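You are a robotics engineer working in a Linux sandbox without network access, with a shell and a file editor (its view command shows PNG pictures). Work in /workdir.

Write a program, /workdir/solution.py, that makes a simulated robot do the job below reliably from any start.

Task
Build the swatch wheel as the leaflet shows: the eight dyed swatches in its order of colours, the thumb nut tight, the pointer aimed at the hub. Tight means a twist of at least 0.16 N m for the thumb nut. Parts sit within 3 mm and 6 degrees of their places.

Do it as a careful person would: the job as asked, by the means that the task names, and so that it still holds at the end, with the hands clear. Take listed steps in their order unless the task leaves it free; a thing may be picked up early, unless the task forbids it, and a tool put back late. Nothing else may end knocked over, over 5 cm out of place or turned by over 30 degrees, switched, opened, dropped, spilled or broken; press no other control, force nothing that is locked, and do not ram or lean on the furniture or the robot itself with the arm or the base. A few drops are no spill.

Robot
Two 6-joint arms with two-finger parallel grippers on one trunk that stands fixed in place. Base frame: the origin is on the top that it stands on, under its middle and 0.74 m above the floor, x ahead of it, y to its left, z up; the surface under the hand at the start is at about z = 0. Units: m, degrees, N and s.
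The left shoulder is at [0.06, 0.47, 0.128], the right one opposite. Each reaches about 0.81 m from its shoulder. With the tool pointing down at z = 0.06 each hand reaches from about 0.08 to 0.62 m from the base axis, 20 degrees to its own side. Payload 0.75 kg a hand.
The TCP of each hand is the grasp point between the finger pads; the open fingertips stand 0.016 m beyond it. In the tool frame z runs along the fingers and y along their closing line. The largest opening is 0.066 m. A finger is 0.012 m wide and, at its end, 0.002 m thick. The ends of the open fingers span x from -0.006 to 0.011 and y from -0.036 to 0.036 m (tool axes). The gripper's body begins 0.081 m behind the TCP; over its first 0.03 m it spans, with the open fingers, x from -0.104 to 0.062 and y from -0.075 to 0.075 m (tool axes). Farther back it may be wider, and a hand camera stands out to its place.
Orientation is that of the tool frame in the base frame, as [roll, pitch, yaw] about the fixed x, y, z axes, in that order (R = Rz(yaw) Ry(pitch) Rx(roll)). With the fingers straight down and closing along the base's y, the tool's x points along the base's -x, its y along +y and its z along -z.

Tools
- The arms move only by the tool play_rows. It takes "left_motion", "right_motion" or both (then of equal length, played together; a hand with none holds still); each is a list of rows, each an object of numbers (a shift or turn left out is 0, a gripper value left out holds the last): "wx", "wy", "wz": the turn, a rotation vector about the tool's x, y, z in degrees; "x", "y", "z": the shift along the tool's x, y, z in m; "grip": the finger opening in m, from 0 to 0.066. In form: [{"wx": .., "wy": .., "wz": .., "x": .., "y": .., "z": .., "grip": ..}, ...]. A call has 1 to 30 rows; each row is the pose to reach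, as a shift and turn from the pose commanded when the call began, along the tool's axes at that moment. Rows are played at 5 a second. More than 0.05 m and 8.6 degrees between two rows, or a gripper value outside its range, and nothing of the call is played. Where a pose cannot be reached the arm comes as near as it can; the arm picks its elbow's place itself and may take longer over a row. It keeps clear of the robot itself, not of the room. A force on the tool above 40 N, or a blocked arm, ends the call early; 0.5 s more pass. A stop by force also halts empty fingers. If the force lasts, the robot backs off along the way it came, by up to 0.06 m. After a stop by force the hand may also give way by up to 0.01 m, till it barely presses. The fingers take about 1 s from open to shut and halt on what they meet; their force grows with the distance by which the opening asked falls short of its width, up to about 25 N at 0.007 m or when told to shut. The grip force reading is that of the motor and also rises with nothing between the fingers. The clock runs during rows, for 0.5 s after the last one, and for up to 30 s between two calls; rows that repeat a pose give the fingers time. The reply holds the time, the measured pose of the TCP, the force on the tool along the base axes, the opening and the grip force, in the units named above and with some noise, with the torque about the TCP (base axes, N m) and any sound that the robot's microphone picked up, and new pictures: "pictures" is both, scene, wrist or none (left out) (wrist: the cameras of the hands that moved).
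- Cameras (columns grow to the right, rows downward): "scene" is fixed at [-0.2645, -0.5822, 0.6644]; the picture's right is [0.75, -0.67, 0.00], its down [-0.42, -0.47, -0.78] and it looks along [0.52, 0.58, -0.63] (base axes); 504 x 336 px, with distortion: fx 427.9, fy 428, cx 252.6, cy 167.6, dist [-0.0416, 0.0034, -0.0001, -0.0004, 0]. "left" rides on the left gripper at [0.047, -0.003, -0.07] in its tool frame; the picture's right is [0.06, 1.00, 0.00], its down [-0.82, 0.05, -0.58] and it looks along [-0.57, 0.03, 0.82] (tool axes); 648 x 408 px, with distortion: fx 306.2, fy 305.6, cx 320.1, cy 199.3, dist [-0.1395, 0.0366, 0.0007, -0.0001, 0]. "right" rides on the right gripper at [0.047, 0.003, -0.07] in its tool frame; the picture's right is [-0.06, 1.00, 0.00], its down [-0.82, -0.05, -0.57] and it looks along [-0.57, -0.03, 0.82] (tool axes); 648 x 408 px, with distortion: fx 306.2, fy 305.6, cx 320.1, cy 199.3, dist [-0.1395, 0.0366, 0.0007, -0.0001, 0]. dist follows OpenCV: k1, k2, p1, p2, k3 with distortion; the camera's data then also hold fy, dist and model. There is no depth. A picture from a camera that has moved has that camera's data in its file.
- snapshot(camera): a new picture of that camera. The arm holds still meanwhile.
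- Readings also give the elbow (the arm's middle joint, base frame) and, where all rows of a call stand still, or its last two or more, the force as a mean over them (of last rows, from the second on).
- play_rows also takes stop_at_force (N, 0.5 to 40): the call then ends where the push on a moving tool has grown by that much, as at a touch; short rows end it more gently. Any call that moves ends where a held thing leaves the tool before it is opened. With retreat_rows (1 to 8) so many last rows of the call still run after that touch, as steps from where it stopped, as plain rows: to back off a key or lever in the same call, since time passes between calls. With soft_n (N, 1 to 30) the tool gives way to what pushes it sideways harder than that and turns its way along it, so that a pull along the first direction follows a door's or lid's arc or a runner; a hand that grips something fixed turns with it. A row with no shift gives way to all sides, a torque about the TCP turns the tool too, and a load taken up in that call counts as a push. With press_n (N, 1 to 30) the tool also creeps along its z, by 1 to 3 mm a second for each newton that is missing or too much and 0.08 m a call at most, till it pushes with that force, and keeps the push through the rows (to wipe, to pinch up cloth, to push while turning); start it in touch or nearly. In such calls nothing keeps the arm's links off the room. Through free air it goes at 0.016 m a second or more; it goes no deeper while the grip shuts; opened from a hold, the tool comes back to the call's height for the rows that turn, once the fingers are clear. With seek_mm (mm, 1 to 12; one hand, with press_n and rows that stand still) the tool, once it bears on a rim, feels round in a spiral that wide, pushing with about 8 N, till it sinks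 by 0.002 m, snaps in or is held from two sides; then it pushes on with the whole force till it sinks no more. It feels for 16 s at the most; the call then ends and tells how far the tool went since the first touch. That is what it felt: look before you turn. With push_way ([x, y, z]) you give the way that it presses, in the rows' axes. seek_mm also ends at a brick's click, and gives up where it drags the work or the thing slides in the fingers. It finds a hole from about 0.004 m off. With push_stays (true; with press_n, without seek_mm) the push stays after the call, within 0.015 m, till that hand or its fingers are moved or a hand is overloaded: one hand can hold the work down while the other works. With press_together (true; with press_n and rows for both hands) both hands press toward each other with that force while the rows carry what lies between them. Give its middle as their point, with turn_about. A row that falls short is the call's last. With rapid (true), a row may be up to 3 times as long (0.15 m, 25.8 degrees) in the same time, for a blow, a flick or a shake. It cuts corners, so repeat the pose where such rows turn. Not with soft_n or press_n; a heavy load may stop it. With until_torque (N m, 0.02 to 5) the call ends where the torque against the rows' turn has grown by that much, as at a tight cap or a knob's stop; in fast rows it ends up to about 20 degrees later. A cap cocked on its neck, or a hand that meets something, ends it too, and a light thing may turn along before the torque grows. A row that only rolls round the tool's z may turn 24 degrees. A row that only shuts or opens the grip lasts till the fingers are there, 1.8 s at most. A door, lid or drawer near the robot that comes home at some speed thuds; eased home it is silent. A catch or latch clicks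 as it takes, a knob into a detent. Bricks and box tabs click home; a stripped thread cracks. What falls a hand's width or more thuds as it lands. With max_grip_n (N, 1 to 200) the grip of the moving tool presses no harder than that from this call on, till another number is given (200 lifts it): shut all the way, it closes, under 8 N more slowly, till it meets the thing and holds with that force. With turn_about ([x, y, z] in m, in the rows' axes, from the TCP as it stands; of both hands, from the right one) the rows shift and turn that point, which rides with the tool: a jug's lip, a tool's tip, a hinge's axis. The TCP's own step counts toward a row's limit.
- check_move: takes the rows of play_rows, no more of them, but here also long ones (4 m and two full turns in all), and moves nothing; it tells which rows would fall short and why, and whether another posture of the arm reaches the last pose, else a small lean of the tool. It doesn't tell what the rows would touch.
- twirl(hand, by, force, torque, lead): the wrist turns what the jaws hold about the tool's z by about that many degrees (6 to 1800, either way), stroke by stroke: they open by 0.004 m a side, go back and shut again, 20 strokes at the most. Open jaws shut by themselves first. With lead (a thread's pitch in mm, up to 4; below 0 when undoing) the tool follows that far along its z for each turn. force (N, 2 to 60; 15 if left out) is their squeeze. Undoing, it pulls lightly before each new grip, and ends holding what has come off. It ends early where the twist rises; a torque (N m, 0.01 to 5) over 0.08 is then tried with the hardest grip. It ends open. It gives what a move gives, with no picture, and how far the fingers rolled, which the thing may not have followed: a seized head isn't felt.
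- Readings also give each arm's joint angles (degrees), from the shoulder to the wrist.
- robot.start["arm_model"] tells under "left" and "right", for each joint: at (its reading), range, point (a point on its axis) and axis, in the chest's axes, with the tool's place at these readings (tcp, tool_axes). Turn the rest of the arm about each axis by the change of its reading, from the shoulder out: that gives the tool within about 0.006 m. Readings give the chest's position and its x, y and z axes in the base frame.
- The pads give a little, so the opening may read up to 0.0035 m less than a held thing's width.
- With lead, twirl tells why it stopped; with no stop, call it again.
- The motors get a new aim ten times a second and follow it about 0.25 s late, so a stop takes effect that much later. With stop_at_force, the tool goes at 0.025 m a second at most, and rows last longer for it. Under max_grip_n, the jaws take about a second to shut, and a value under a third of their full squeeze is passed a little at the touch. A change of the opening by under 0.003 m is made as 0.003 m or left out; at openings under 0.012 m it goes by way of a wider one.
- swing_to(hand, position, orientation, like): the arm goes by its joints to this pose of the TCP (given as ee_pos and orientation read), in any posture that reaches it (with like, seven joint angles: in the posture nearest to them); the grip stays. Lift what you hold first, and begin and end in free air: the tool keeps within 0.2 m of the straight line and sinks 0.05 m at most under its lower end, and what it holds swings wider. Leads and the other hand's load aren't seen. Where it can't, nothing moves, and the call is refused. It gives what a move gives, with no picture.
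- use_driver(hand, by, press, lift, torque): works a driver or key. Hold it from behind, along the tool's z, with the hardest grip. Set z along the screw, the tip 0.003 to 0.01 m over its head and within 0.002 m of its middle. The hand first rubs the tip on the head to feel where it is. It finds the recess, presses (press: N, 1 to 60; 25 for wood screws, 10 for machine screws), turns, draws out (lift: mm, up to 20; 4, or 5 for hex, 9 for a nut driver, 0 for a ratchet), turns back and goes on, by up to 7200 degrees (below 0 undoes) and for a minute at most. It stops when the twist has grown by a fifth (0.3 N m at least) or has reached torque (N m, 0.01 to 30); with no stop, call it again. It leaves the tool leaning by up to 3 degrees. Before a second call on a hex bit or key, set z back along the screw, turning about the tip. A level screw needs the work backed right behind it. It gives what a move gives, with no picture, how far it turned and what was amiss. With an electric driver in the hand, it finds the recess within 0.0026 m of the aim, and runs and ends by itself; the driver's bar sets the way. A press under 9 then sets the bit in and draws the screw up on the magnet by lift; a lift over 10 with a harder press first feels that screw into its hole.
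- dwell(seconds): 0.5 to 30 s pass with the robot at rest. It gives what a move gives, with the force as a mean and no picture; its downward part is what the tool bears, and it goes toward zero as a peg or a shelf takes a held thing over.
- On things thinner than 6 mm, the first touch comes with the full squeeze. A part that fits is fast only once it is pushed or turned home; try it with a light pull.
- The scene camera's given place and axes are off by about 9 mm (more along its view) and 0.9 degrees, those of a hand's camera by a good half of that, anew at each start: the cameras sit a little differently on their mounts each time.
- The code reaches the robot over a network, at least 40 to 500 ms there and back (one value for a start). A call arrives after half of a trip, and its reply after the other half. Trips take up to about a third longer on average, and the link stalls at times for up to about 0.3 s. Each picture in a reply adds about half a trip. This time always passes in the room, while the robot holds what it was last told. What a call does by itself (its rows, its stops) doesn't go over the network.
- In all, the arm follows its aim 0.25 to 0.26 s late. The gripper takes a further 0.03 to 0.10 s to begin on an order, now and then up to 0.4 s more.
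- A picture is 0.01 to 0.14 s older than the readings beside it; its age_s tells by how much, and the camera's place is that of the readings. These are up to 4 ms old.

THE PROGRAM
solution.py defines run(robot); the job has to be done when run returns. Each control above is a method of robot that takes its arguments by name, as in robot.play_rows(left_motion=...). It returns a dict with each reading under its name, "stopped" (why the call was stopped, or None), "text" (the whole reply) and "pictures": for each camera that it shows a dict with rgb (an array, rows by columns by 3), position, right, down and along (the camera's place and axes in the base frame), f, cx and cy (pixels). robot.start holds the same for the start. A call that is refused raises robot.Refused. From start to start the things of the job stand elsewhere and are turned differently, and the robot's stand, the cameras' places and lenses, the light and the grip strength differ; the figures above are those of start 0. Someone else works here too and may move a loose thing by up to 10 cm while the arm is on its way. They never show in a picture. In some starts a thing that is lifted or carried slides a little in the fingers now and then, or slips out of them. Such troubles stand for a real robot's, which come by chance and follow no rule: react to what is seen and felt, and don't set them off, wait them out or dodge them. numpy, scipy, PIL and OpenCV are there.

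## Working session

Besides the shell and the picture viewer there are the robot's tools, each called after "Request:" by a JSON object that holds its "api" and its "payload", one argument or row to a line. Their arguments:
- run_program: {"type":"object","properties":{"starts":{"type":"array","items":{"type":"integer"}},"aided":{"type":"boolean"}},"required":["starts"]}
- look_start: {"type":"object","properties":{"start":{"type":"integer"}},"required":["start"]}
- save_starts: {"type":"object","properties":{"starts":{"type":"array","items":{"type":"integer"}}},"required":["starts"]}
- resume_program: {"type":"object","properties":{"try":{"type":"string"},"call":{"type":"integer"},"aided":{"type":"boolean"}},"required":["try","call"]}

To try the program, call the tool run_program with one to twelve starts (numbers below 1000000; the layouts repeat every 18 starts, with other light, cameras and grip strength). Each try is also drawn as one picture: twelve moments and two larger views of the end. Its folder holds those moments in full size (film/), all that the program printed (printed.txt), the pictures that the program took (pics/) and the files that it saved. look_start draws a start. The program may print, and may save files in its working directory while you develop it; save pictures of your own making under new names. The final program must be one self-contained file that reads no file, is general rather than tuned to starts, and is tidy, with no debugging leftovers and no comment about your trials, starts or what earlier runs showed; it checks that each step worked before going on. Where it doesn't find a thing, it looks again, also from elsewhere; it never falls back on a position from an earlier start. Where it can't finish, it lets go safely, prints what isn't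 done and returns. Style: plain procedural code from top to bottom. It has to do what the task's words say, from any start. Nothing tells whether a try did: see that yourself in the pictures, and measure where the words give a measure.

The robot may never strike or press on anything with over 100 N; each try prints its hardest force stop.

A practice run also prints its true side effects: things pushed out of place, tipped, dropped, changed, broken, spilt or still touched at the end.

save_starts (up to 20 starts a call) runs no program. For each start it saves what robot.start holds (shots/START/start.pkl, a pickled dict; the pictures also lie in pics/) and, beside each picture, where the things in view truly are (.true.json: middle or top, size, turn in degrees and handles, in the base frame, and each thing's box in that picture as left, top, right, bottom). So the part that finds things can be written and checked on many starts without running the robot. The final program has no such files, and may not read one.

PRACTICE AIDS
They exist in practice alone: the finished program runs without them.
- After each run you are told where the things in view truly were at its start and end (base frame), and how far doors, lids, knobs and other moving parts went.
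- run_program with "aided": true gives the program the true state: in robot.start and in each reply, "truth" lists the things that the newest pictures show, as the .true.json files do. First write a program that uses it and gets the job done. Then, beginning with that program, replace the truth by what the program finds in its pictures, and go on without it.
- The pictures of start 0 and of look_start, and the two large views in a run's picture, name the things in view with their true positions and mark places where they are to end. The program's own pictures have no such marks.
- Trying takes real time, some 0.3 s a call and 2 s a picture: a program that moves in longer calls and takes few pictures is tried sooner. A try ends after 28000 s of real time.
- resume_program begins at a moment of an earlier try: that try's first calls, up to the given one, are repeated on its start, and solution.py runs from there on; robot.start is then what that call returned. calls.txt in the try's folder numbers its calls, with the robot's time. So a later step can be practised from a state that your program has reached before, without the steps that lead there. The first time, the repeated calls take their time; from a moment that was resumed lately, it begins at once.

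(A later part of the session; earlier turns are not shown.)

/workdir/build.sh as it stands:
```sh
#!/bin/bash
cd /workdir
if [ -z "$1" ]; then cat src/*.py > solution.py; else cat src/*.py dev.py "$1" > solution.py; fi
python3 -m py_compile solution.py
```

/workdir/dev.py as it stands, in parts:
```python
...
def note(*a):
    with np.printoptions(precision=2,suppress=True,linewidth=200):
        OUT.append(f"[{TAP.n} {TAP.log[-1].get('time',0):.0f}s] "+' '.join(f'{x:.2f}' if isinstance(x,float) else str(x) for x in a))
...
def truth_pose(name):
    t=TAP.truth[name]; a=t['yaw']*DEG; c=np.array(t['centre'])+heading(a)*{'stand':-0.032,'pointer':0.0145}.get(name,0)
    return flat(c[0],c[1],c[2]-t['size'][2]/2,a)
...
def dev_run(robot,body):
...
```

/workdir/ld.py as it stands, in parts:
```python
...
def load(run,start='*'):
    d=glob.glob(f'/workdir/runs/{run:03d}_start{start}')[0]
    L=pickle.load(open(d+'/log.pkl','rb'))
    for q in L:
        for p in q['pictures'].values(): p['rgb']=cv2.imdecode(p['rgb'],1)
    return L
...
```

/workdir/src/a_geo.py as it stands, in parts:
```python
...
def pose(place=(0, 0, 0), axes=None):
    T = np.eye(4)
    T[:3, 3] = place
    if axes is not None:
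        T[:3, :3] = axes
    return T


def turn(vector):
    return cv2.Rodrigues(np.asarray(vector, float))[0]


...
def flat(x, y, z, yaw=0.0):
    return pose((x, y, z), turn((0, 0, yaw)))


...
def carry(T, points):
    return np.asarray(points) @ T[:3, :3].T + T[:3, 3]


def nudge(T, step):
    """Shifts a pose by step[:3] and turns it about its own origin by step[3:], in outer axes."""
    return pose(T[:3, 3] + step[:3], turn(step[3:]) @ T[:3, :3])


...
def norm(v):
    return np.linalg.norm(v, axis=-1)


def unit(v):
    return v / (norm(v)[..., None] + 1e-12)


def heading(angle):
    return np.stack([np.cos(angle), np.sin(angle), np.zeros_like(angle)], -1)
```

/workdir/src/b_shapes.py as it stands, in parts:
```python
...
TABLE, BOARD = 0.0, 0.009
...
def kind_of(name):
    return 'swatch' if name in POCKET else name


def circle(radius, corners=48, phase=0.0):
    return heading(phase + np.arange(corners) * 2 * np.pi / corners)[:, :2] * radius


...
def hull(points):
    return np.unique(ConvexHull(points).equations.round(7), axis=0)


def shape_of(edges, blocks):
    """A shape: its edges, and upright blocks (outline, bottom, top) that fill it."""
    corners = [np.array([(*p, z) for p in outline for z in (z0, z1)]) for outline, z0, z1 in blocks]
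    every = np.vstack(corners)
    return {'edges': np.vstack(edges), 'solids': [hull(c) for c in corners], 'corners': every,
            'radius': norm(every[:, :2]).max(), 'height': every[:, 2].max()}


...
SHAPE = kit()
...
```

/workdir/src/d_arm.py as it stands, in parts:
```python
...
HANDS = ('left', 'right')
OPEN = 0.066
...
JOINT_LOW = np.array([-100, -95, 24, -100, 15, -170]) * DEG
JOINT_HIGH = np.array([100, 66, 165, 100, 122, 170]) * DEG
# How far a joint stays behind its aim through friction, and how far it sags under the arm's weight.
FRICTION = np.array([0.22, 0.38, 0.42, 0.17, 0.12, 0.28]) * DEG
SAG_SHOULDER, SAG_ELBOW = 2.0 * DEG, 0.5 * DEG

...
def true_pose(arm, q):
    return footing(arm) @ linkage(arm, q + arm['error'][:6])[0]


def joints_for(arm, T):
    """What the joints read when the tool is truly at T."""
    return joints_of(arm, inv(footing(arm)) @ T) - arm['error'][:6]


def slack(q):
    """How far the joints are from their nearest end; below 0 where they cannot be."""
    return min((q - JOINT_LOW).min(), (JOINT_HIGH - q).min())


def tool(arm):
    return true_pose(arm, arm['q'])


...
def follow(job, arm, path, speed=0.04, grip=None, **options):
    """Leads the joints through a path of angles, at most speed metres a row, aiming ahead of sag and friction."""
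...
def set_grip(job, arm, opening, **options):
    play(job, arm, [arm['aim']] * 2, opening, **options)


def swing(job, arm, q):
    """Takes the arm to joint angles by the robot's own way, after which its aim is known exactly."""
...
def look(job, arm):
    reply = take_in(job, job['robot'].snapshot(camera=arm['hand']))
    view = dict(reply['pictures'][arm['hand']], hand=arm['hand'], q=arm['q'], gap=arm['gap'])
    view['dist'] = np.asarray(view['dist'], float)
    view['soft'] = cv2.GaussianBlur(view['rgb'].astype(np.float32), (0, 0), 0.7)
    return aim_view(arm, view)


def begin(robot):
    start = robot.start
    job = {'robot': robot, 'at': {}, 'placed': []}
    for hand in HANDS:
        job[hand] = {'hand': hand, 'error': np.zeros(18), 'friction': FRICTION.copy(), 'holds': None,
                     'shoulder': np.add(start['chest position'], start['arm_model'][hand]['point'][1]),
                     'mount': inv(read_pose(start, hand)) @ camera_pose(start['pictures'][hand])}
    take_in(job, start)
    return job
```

View /workdir/tmp/a.png

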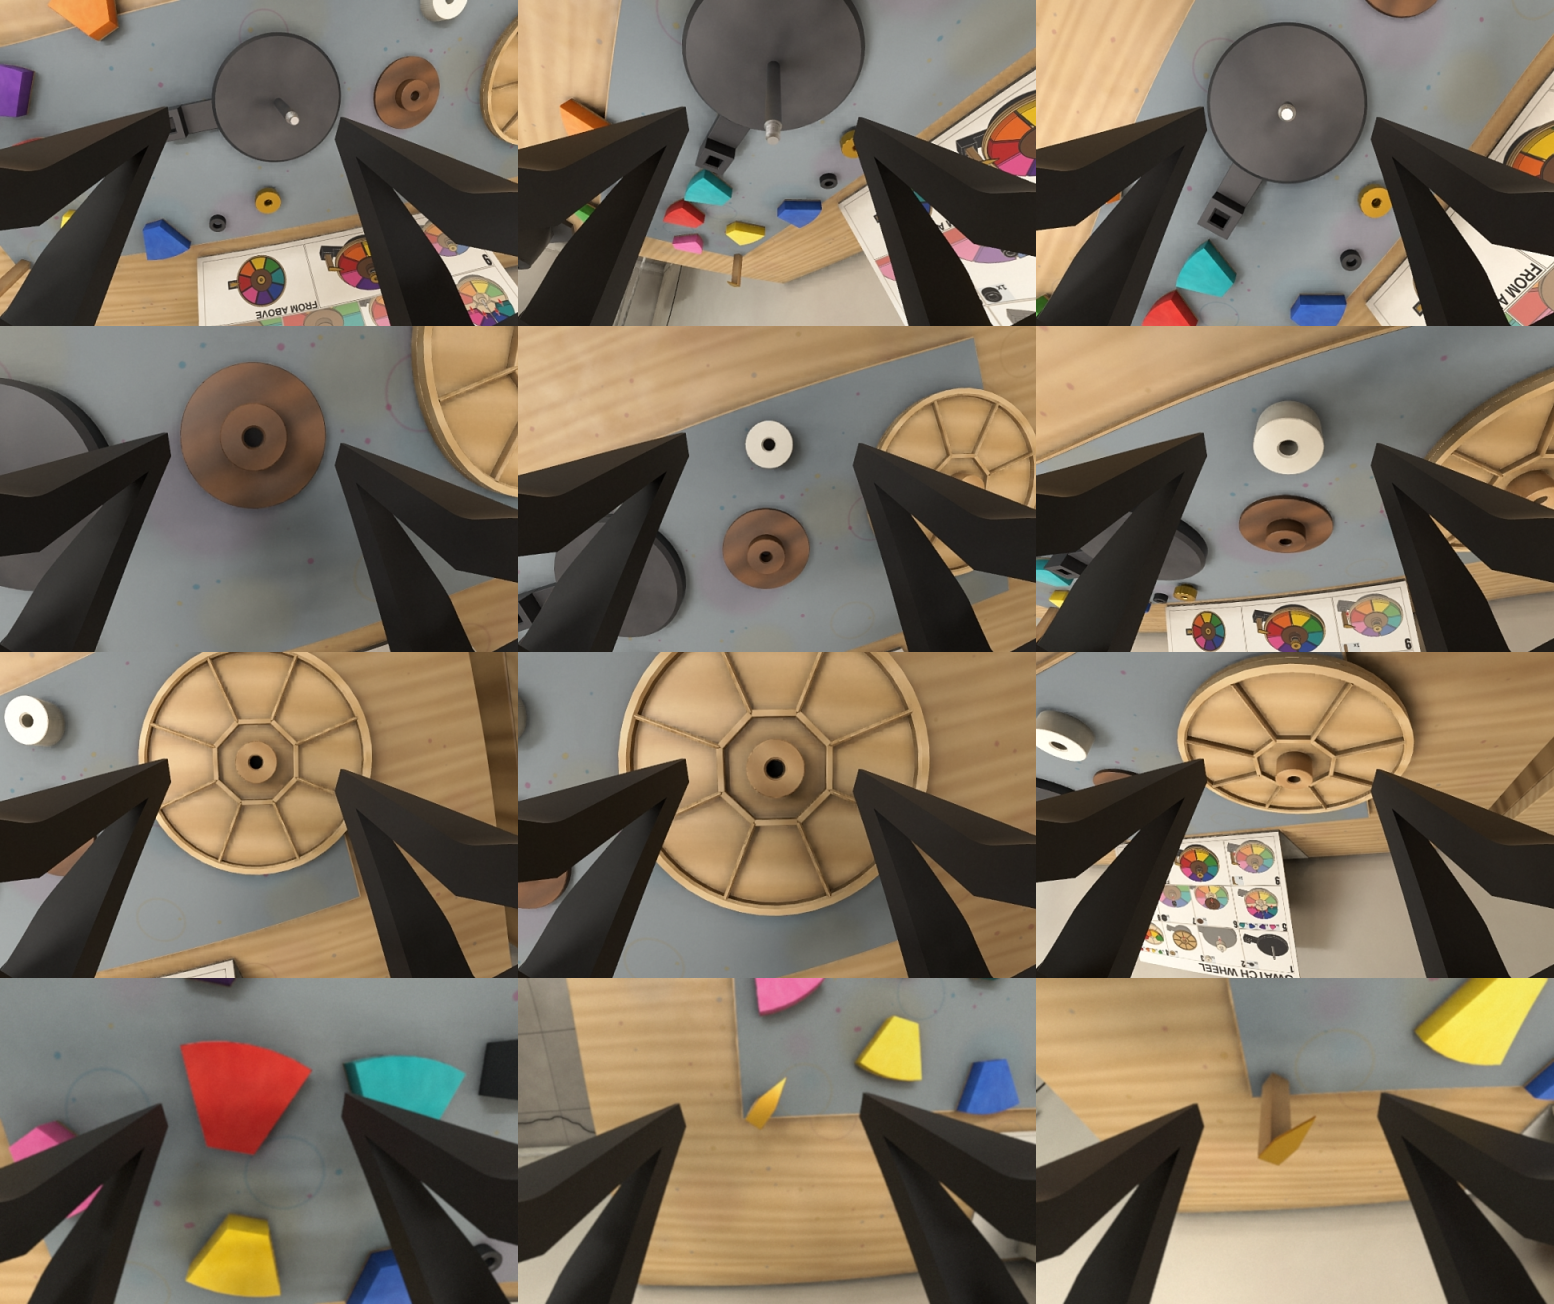

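```bash
cd /workdir
python3 - <<'E'
import re
s=open('src/d_arm.py').read()
s=s.replace("""FRICTION = np.array([0.22, 0.38, 0.42, 0.17, 0.12, 0.28]) * DEG
SAG_SHOULDER, SAG_ELBOW = 2.0 * DEG, 0.5 * DEG""","""FRICTION = np.array([0.22, 0.48, 0.44, 0.15, 0.08, 0.3]) * DEG
SAG_SHOULDER, SAG_ELBOW = 2.0 * DEG, 0.56 * DEG""")
open('src/d_arm.py','w').write(s)
E
cat > src/e_room.py <<'E'
# ---------------------------------------------------------------- room to move

MAST_RADIUS = 0.05
BOARD_HALF = np.array([0.15, 0.43])
FINGERTIP = 0.0157
HIGH = 0.19
SIGHT = unit(np.array([0.0, -0.22, 1.0]))


def cuboid(xs, ys, zs):
    return np.array([(x, y, z) for x in xs for y in ys for z in zs])


BODY = [cuboid((-0.104, 0.062), (-0.075, 0.075), (-0.081, -0.13)),
        cuboid((0.025, 0.07), (-0.025, 0.025), (-0.06, -0.1)), cuboid((-0.04, 0.04), (-0.04, 0.04), (-0.13, -0.24))]
JAW = np.r_[cuboid((-0.006, 0.011), (0, 0.002), (FINGERTIP,)), cuboid((-0.035, 0.03), (0, 0.042), (-0.081,))]
BODY_PLANES, JAW_PLANES = [hull(block) for block in BODY], hull(JAW)


def downward(azimuth, lean=0.0):
    """Tool axes with the fingers down and the camera's side toward the azimuth, leant about the closing line."""
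    return turn((0, 0, azimuth)) @ np.diag([1.0, -1.0, -1.0]) @ turn((0, lean, 0))


def bearing(arm, point):
    return np.arctan2(*(point[:2] - arm['shoulder'][:2])[::-1])


def on_board(job, points):
    """How far points lie inside the board's outline."""
    return (BOARD_HALF - np.abs(carry(inv(job['board']), points)[..., :2])).min(-1)


def ground(job, points):
    return np.where(on_board(job, points) > -0.002, BOARD, TABLE)


def free_room(job, points):
    """How far points keep from the camera's mast and from the leaflet, which leans back behind the board."""
    x, y, z = carry(inv(job['board']), points).T
    leaflet = np.maximum(BOARD_HALF[0] + 0.02 + 0.5 * z - x, np.abs(y - 0.02) - 0.25)
    return min(np.maximum(leaflet, z - 0.3).min(), norm(points[:, :2]).min() - MAST_RADIUS)


def obstacles(job, *but):
    """Points on the edges of all parts but those named."""
    points = [carry(T, SHAPE[kind_of(name)]['rough']) for name, T in job['at'].items() if name not in but]
    return np.vstack(points + [np.c_[np.tile(circle(MAST_RADIUS, 12), (8, 1)), np.repeat(np.arange(8) * 0.04, 12)]])


def clearance(job, T, opening, points):
    """The room left round the hand; the body's counts less, since it needs more."""
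    local = carry(inv(T), points[norm(points - T[:3, 3]) < 0.25])
    jaw = np.c_[local[:, 0], np.abs(local[:, 1]) - opening / 2, local[:, 2]]
    body = carry(T, np.vstack(BODY))
    room = [free_room(job, body), body[:, 2].min() - BOARD]
    room += [(local @ planes[:, :3].T + planes[:, 3]).max(1).min(initial=1) for planes in BODY_PLANES]
    return min(min(room) - 0.006, (jaw @ JAW_PLANES[:, :3].T + JAW_PLANES[:, 3]).max(1).min(initial=1))


def raised(arm, q, height):
    """Joint angles with the tool at least that high, turned up and drawn in where the arm would fall short."""
    T = true_pose(arm, q)
    if T[2, 3] >= height:
        return q
    out = heading(bearing(arm, T[:3, 3]))
    for back in np.arange(0, 0.1, 0.005):
        step = np.r_[(height - T[2, 3]) * UP - 0.5 * back * out, 5 * back * np.cross(out, UP)]
        lifted = joints_for(arm, nudge(T, step))
        if slack(lifted) > 0:
            break
    return np.clip(lifted, JOINT_LOW, JOINT_HIGH)


def between(first, last, count):
    return [first + (last - first) * (i + 1) / count for i in range(count)]


def travel(job, arm, q, height=HIGH, grip=None, speed=0.04):
    """Takes the tool up to a height, across, and down to where the joints have these angles."""
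    if not arm['aim known']:
        swing(job, arm, raised(arm, arm['q'], tool(arm)[2, 3] + 0.02))
    first, last = raised(arm, arm['q'], height), raised(arm, q, height)
    across = [raised(arm, step, height) for step in between(first, last, 1 + int(np.abs(last - first).max() / 0.14))]
    return follow(job, arm, [first] + across + [q], speed, grip)


def park(job, arm):
    """Folds the arm up over its own end of the table."""
    place = arm['shoulder'] * (1, 1.04, 0) + (0.27, 0, 0.27)
    q = joints_for(arm, pose(place, downward(np.pi, -20 * DEG)))
    if np.abs(q - arm['q']).max() > 3 * DEG:
        travel(job, arm, q)


def make_way(job, arm):
    park(job, job['left' if arm['hand'] == 'right' else 'right'])


def viewpoint(job, arm, target, roll, distance):
    """Joint angles from which the hand's camera sees a point, with the wrist rolled about that far; or None."""
    way = bearing(arm, target)
    points = obstacles(job)
    for extra in (0, -0.3, 0.3, -0.6, 0.6):
        for lean in np.array([0, 10, 20, -10, 30, 40, 50]) * DEG:
            axes = turn(lean * np.cross(heading(way), UP)) @ downward(way + np.pi + roll + extra)
            T = pose(target - axes @ carry(arm['mount'], distance * SIGHT), axes)
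            q = joints_for(arm, T)
            if slack(q) > 2 * DEG and T[2, 3] > 0.06 and clearance(job, T, OPEN, points) > 0.02:
                return q
    return None


def look_at(job, arm, target, roll, distance):
    q = viewpoint(job, arm, np.asarray(target, float), roll, distance)
    if q is None:
        return None
    make_way(job, arm)
    travel(job, arm, q, grip=OPEN)
    return look(job, arm)


E
python3 - <<'E'
s=open('/workdir/src/b_shapes.py').read()
s=s.replace("""    every = np.vstack(corners)
    return {'edges': np.vstack(edges), 'solids'""","""    every, edges = np.vstack(corners), np.vstack(edges)
    rough = edges[np.unique((edges[:, :3] / 0.004).round(), axis=0, return_index=True)[1], :3]
    return {'edges': edges, 'rough': np.r_[rough, every], 'solids'""")
open('/workdir/src/b_shapes.py','w').write(s)
s=open('/workdir/src/d_arm.py').read()
s=s.replace("'placed': []}","'placed': [], 'board': flat(0.31, 0.04, 0)}").replace("'holds': None,","'holds': None, 'aim known': False,")
open('/workdir/src/d_arm.py','w').write(s)
E
cat > x1.py <<'E'
VIEWS={'left':[(None,0,.3),(None,100,.26),(None,-110,.26),(None,155,.24),((.3,.42),20,.34),((.28,.36),-120,.3),((.18,.17),-60,.32),((.44,.1),40,.3),((.2,-.05),50,.32)],
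 'right':[(None,0,.3),(None,80,.28),(None,-80,.28),((.22,-.13),30,.32),((.44,-.14),-40,.32),((.22,-.34),-120,.32),((.44,-.36),110,.32),((.34,-.24),155,.3),((.45,-.38),-10,.3)]}
def body(robot):
    job=begin(robot); job['at']['stand']=truth_pose('stand')
    for h in HANDS:
        arm=job[h]; swing(job,arm,raised(arm,np.clip(arm['q'],JOINT_LOW,JOINT_HIGH),0.24))
    for h in HANDS:
        arm=job[h]
        for i,(t,r,d) in enumerate(VIEWS[h]):
            t=job['at']['stand'][:3,3]+(0,0,.02) if t is None else np.r_[t,0.02]
            v=look_at(job,arm,t,r*DEG,d)
            note(h,i,v and v['q']/DEG,v and v['tool'][:3,3], v and (v['q']-viewpoint(job,arm,t,r*DEG,d))/DEG)
            if i==0:
                for g in(0.036,0.014):
                    set_grip(job,arm,g); look(job,arm)
def run(robot): dev_run(robot,body)
E
cat > off.py <<'E'
from ld import *
import glob as _g,json,time,sys
for _f in sorted(_g.glob('/workdir/src/*.py')): exec(compile(open(_f).read(),_f,'exec'))
exec(open('/workdir/dev.py').read())
np.set_printoptions(precision=2,suppress=True,linewidth=200)
class Fake:
    def __init__(s,start): s.start=start
E
python3 - <<'E'
exec(open('/workdir/off.py').read()); exec(open('/workdir/x1.py').read())
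for s in (0,1,6):
  q=pickle.load(open(f'/workdir/shots/{s}/start.pkl','rb')); job=begin(Fake(q))
  job['at']['stand']=flat(.335,.07,.009,-1.57) if s==0 else flat(.285,.02,.009,-1.57)
  for h in HANDS:
    arm=job[h]; print(h,'start',arm['q']/DEG,tool(arm)[:3,3], raised(arm,arm['q'],.24)/DEG)
    if s: continue
    for t,r,d in VIEWS[h]:
        t=job['at']['stand'][:3,3]+(0,0,.02) if t is None else np.r_[t,0.02]
        v=viewpoint(job,arm,t,r*DEG,d); print(h,t,r,None if v is None else (v/DEG,true_pose(arm,v)[:3,3]))
    place = arm['shoulder'] * (1, 1.04, 0) + (0.27, 0, 0.27)
    print(joints_for(arm, pose(place, downward(np.pi, -20 * DEG)))/DEG)
print(q['arm_model']['left']['range'])
print(np.array([[pickle.load(open(f'/workdir/shots/{s}/start.pkl','rb'))[h+'_ee_pos'] for h in HANDS] for s in range(18)]).reshape(18,6))
E
```

```text
left start [-63.23  34.16  40.98  -0.03 106.33 -62.84] [0.29 0.02 0.22] [-63.23  36.98  31.83  -0.03 112.67 -62.84]
left [0.34 0.07 0.03] 0 (array([-56.04,  11.43,  73.66,   0.  ,  94.91,  -0.53]), array([0.29, 0.12, 0.24]))
left [0.34 0.07 0.03] 100 (array([ -61.44,   30.34,   51.56,    0.  ,   98.11, -105.92]), array([0.3 , 0.03, 0.2 ]))
left [0.34 0.07 0.03] -110 (array([-49.73,  31.24,  50.04,   0.  ,  98.73, 115.79]), array([0.39, 0.09, 0.2 ]))
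left [0.34 0.07 0.03] 155 (array([ -57.34,   38.22,   41.44,    0.  ,  100.35, -156.82]), array([0.34, 0.03, 0.18]))
left [0.3  0.42 0.02] 20 (array([-22.96, -35.13, 114.41,   0.  , 100.73, -31.14]), array([0.22, 0.4 , 0.26]))
left [0.28 0.36 0.02] -120 (array([-14.16, -14.39, 105.67,   0.  ,  88.72, 132.45]), array([0.33, 0.4 , 0.23]))
left [0.18 0.17 0.02] -60 (array([-55.47, -13.4 , 101.19,   0.  ,  92.2 ,  72.76]), array([0.22, 0.23, 0.25]))
left [0.44 0.1  0.02] 40 (array([-49.83,  26.71,  52.18,   0.  , 101.11, -45.57]), array([0.37, 0.1 , 0.23]))
left [ 0.2  -0.05  0.02] 50 (array([-89.78, -18.57, 131.12,  19.32,  29.82, -78.39]), array([0.09, 0.11, 0.16]))
[  5.33 -29.39 111.88  -1.86  77.6    5.41]
right start [38.6  -0.26 82.83  0.01 98.57 38.39] [ 0.34 -0.25  0.27] [38.6  -0.26 82.83  0.01 98.57 38.39]
right [0.34 0.07 0.03] 0 (array([63.59, 22.52, 60.61, -0.1 , 86.87,  0.57]), array([ 0.28, -0.02,  0.22]))
right [0.34 0.07 0.03] 80 (array([ 56.63,  41.1 ,  30.54,   1.12,  98.42, -86.13]), array([0.37, 0.  , 0.21]))
right [0.34 0.07 0.03] -80 (array([70.35, 22.68, 65.35, -2.63, 72.14, 87.7 ]), array([0.25, 0.03, 0.2 ]))
right [ 0.22 -0.13  0.02] 30 (array([ 58.61,  -9.55,  97.32,   0.  ,  92.23, -36.19]), array([ 0.22, -0.21,  0.25]))
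right [ 0.44 -0.14  0.02] -40 (array([ 47.66,  19.46,  60.06,   0.  , 100.48,  46.7 ]), array([ 0.36, -0.14,  0.25]))
right [ 0.22 -0.34  0.02] -120 (array([ 53.3 , -19.48, 106.69,   0.  ,  92.79, 134.23]), array([ 0.21, -0.26,  0.25]))
right [ 0.44 -0.36  0.02] 110 (array([   6.19,   12.86,   69.8 ,    0.  ,   97.34, -119.93]), array([ 0.48, -0.42,  0.25]))
right [ 0.34 -0.24  0.02] 155 (array([  34.91,   12.53,   73.8 ,    0.  ,   93.67, -159.48]), array([ 0.41, -0.23,  0.23]))
right [ 0.45 -0.38  0.02] -10 (array([15.79, -4.85, 95.8 ,  0.  , 89.05, 12.82]), array([ 0.38, -0.38,  0.23]))
[ -5.33 -29.39 111.88   1.86  77.6   -5.41]
left start [-0.1  -3.8  90.47  0.1  94.53  0.11] [0.4  0.47 0.25] [-0.1  -3.8  90.47  0.1  94.53  0.11]
right start [  3.69 -12.18  97.83  -0.04  95.36   3.69] [ 0.35 -0.45  0.26] [  3.69 -12.18  97.83  -0.04  95.36   3.69]
left start [-0.26 -3.81 99.43  0.09 85.58 -0.37] [0.39 0.47 0.2 ] [-0.26 -4.06 92.44  0.09 92.82 -0.36]
right start [ 36.13 -11.33  85.09   0.13 107.27  35.96] [ 0.29 -0.3   0.32] [ 36.13 -11.33  85.09   0.13 107.27  35.96]
[[-175.0, 175.0], [-104.0, 70.0], [0.0, 0.0], [2.0, 178.0], [-175.0, 175.0], [-105.0, 126.0], [-175.0, 175.0]]
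[[ 0.29  0.02  0.22  0.34 -0.25  0.27]
 [ 0.4   0.47  0.25  0.35 -0.45  0.26]
 [ 0.29  0.02  0.22  0.33 -0.33  0.31]
 [ 0.28  0.05  0.27  0.31 -0.29  0.32]
 [ 0.35  0.06  0.22  0.32 -0.27  0.29]
 [ 0.35  0.05  0.22  0.33 -0.26  0.28]
 [ 0.39  0.47  0.2   0.29 -0.3   0.32]
 [ 0.35  0.04  0.22  0.33 -0.26  0.26]
 [ 0.35  0.03  0.22  0.38 -0.34  0.25]
 [ 0.35  0.07  0.22  0.33 -0.33  0.32]
 [ 0.39  0.47  0.2   0.29 -0.3   0.34]
 [ 0.35  0.06  0.22  0.31 -0.28  0.27]
 [ 0.35  0.05  0.22  0.29 -0.21  0.29]
 [ 0.29  0.04  0.27  0.32 -0.27  0.27]
 [ 0.29  0.01  0.22  0.31 -0.28  0.28]
 [ 0.4   0.47  0.25  0.36 -0.31  0.25]
 [ 0.35  0.04  0.22  0.38 -0.32  0.25]
 [ 0.28  0.07  0.27  0.36 -0.32  0.25]]
```

```bash
cd /workdir && sed -i 's/,((.2,-.05),50,.32)\]/,((.22,.04),-30,.32)]/' x1.py && ./build.sh x1.py
```

```text
(no output)
```

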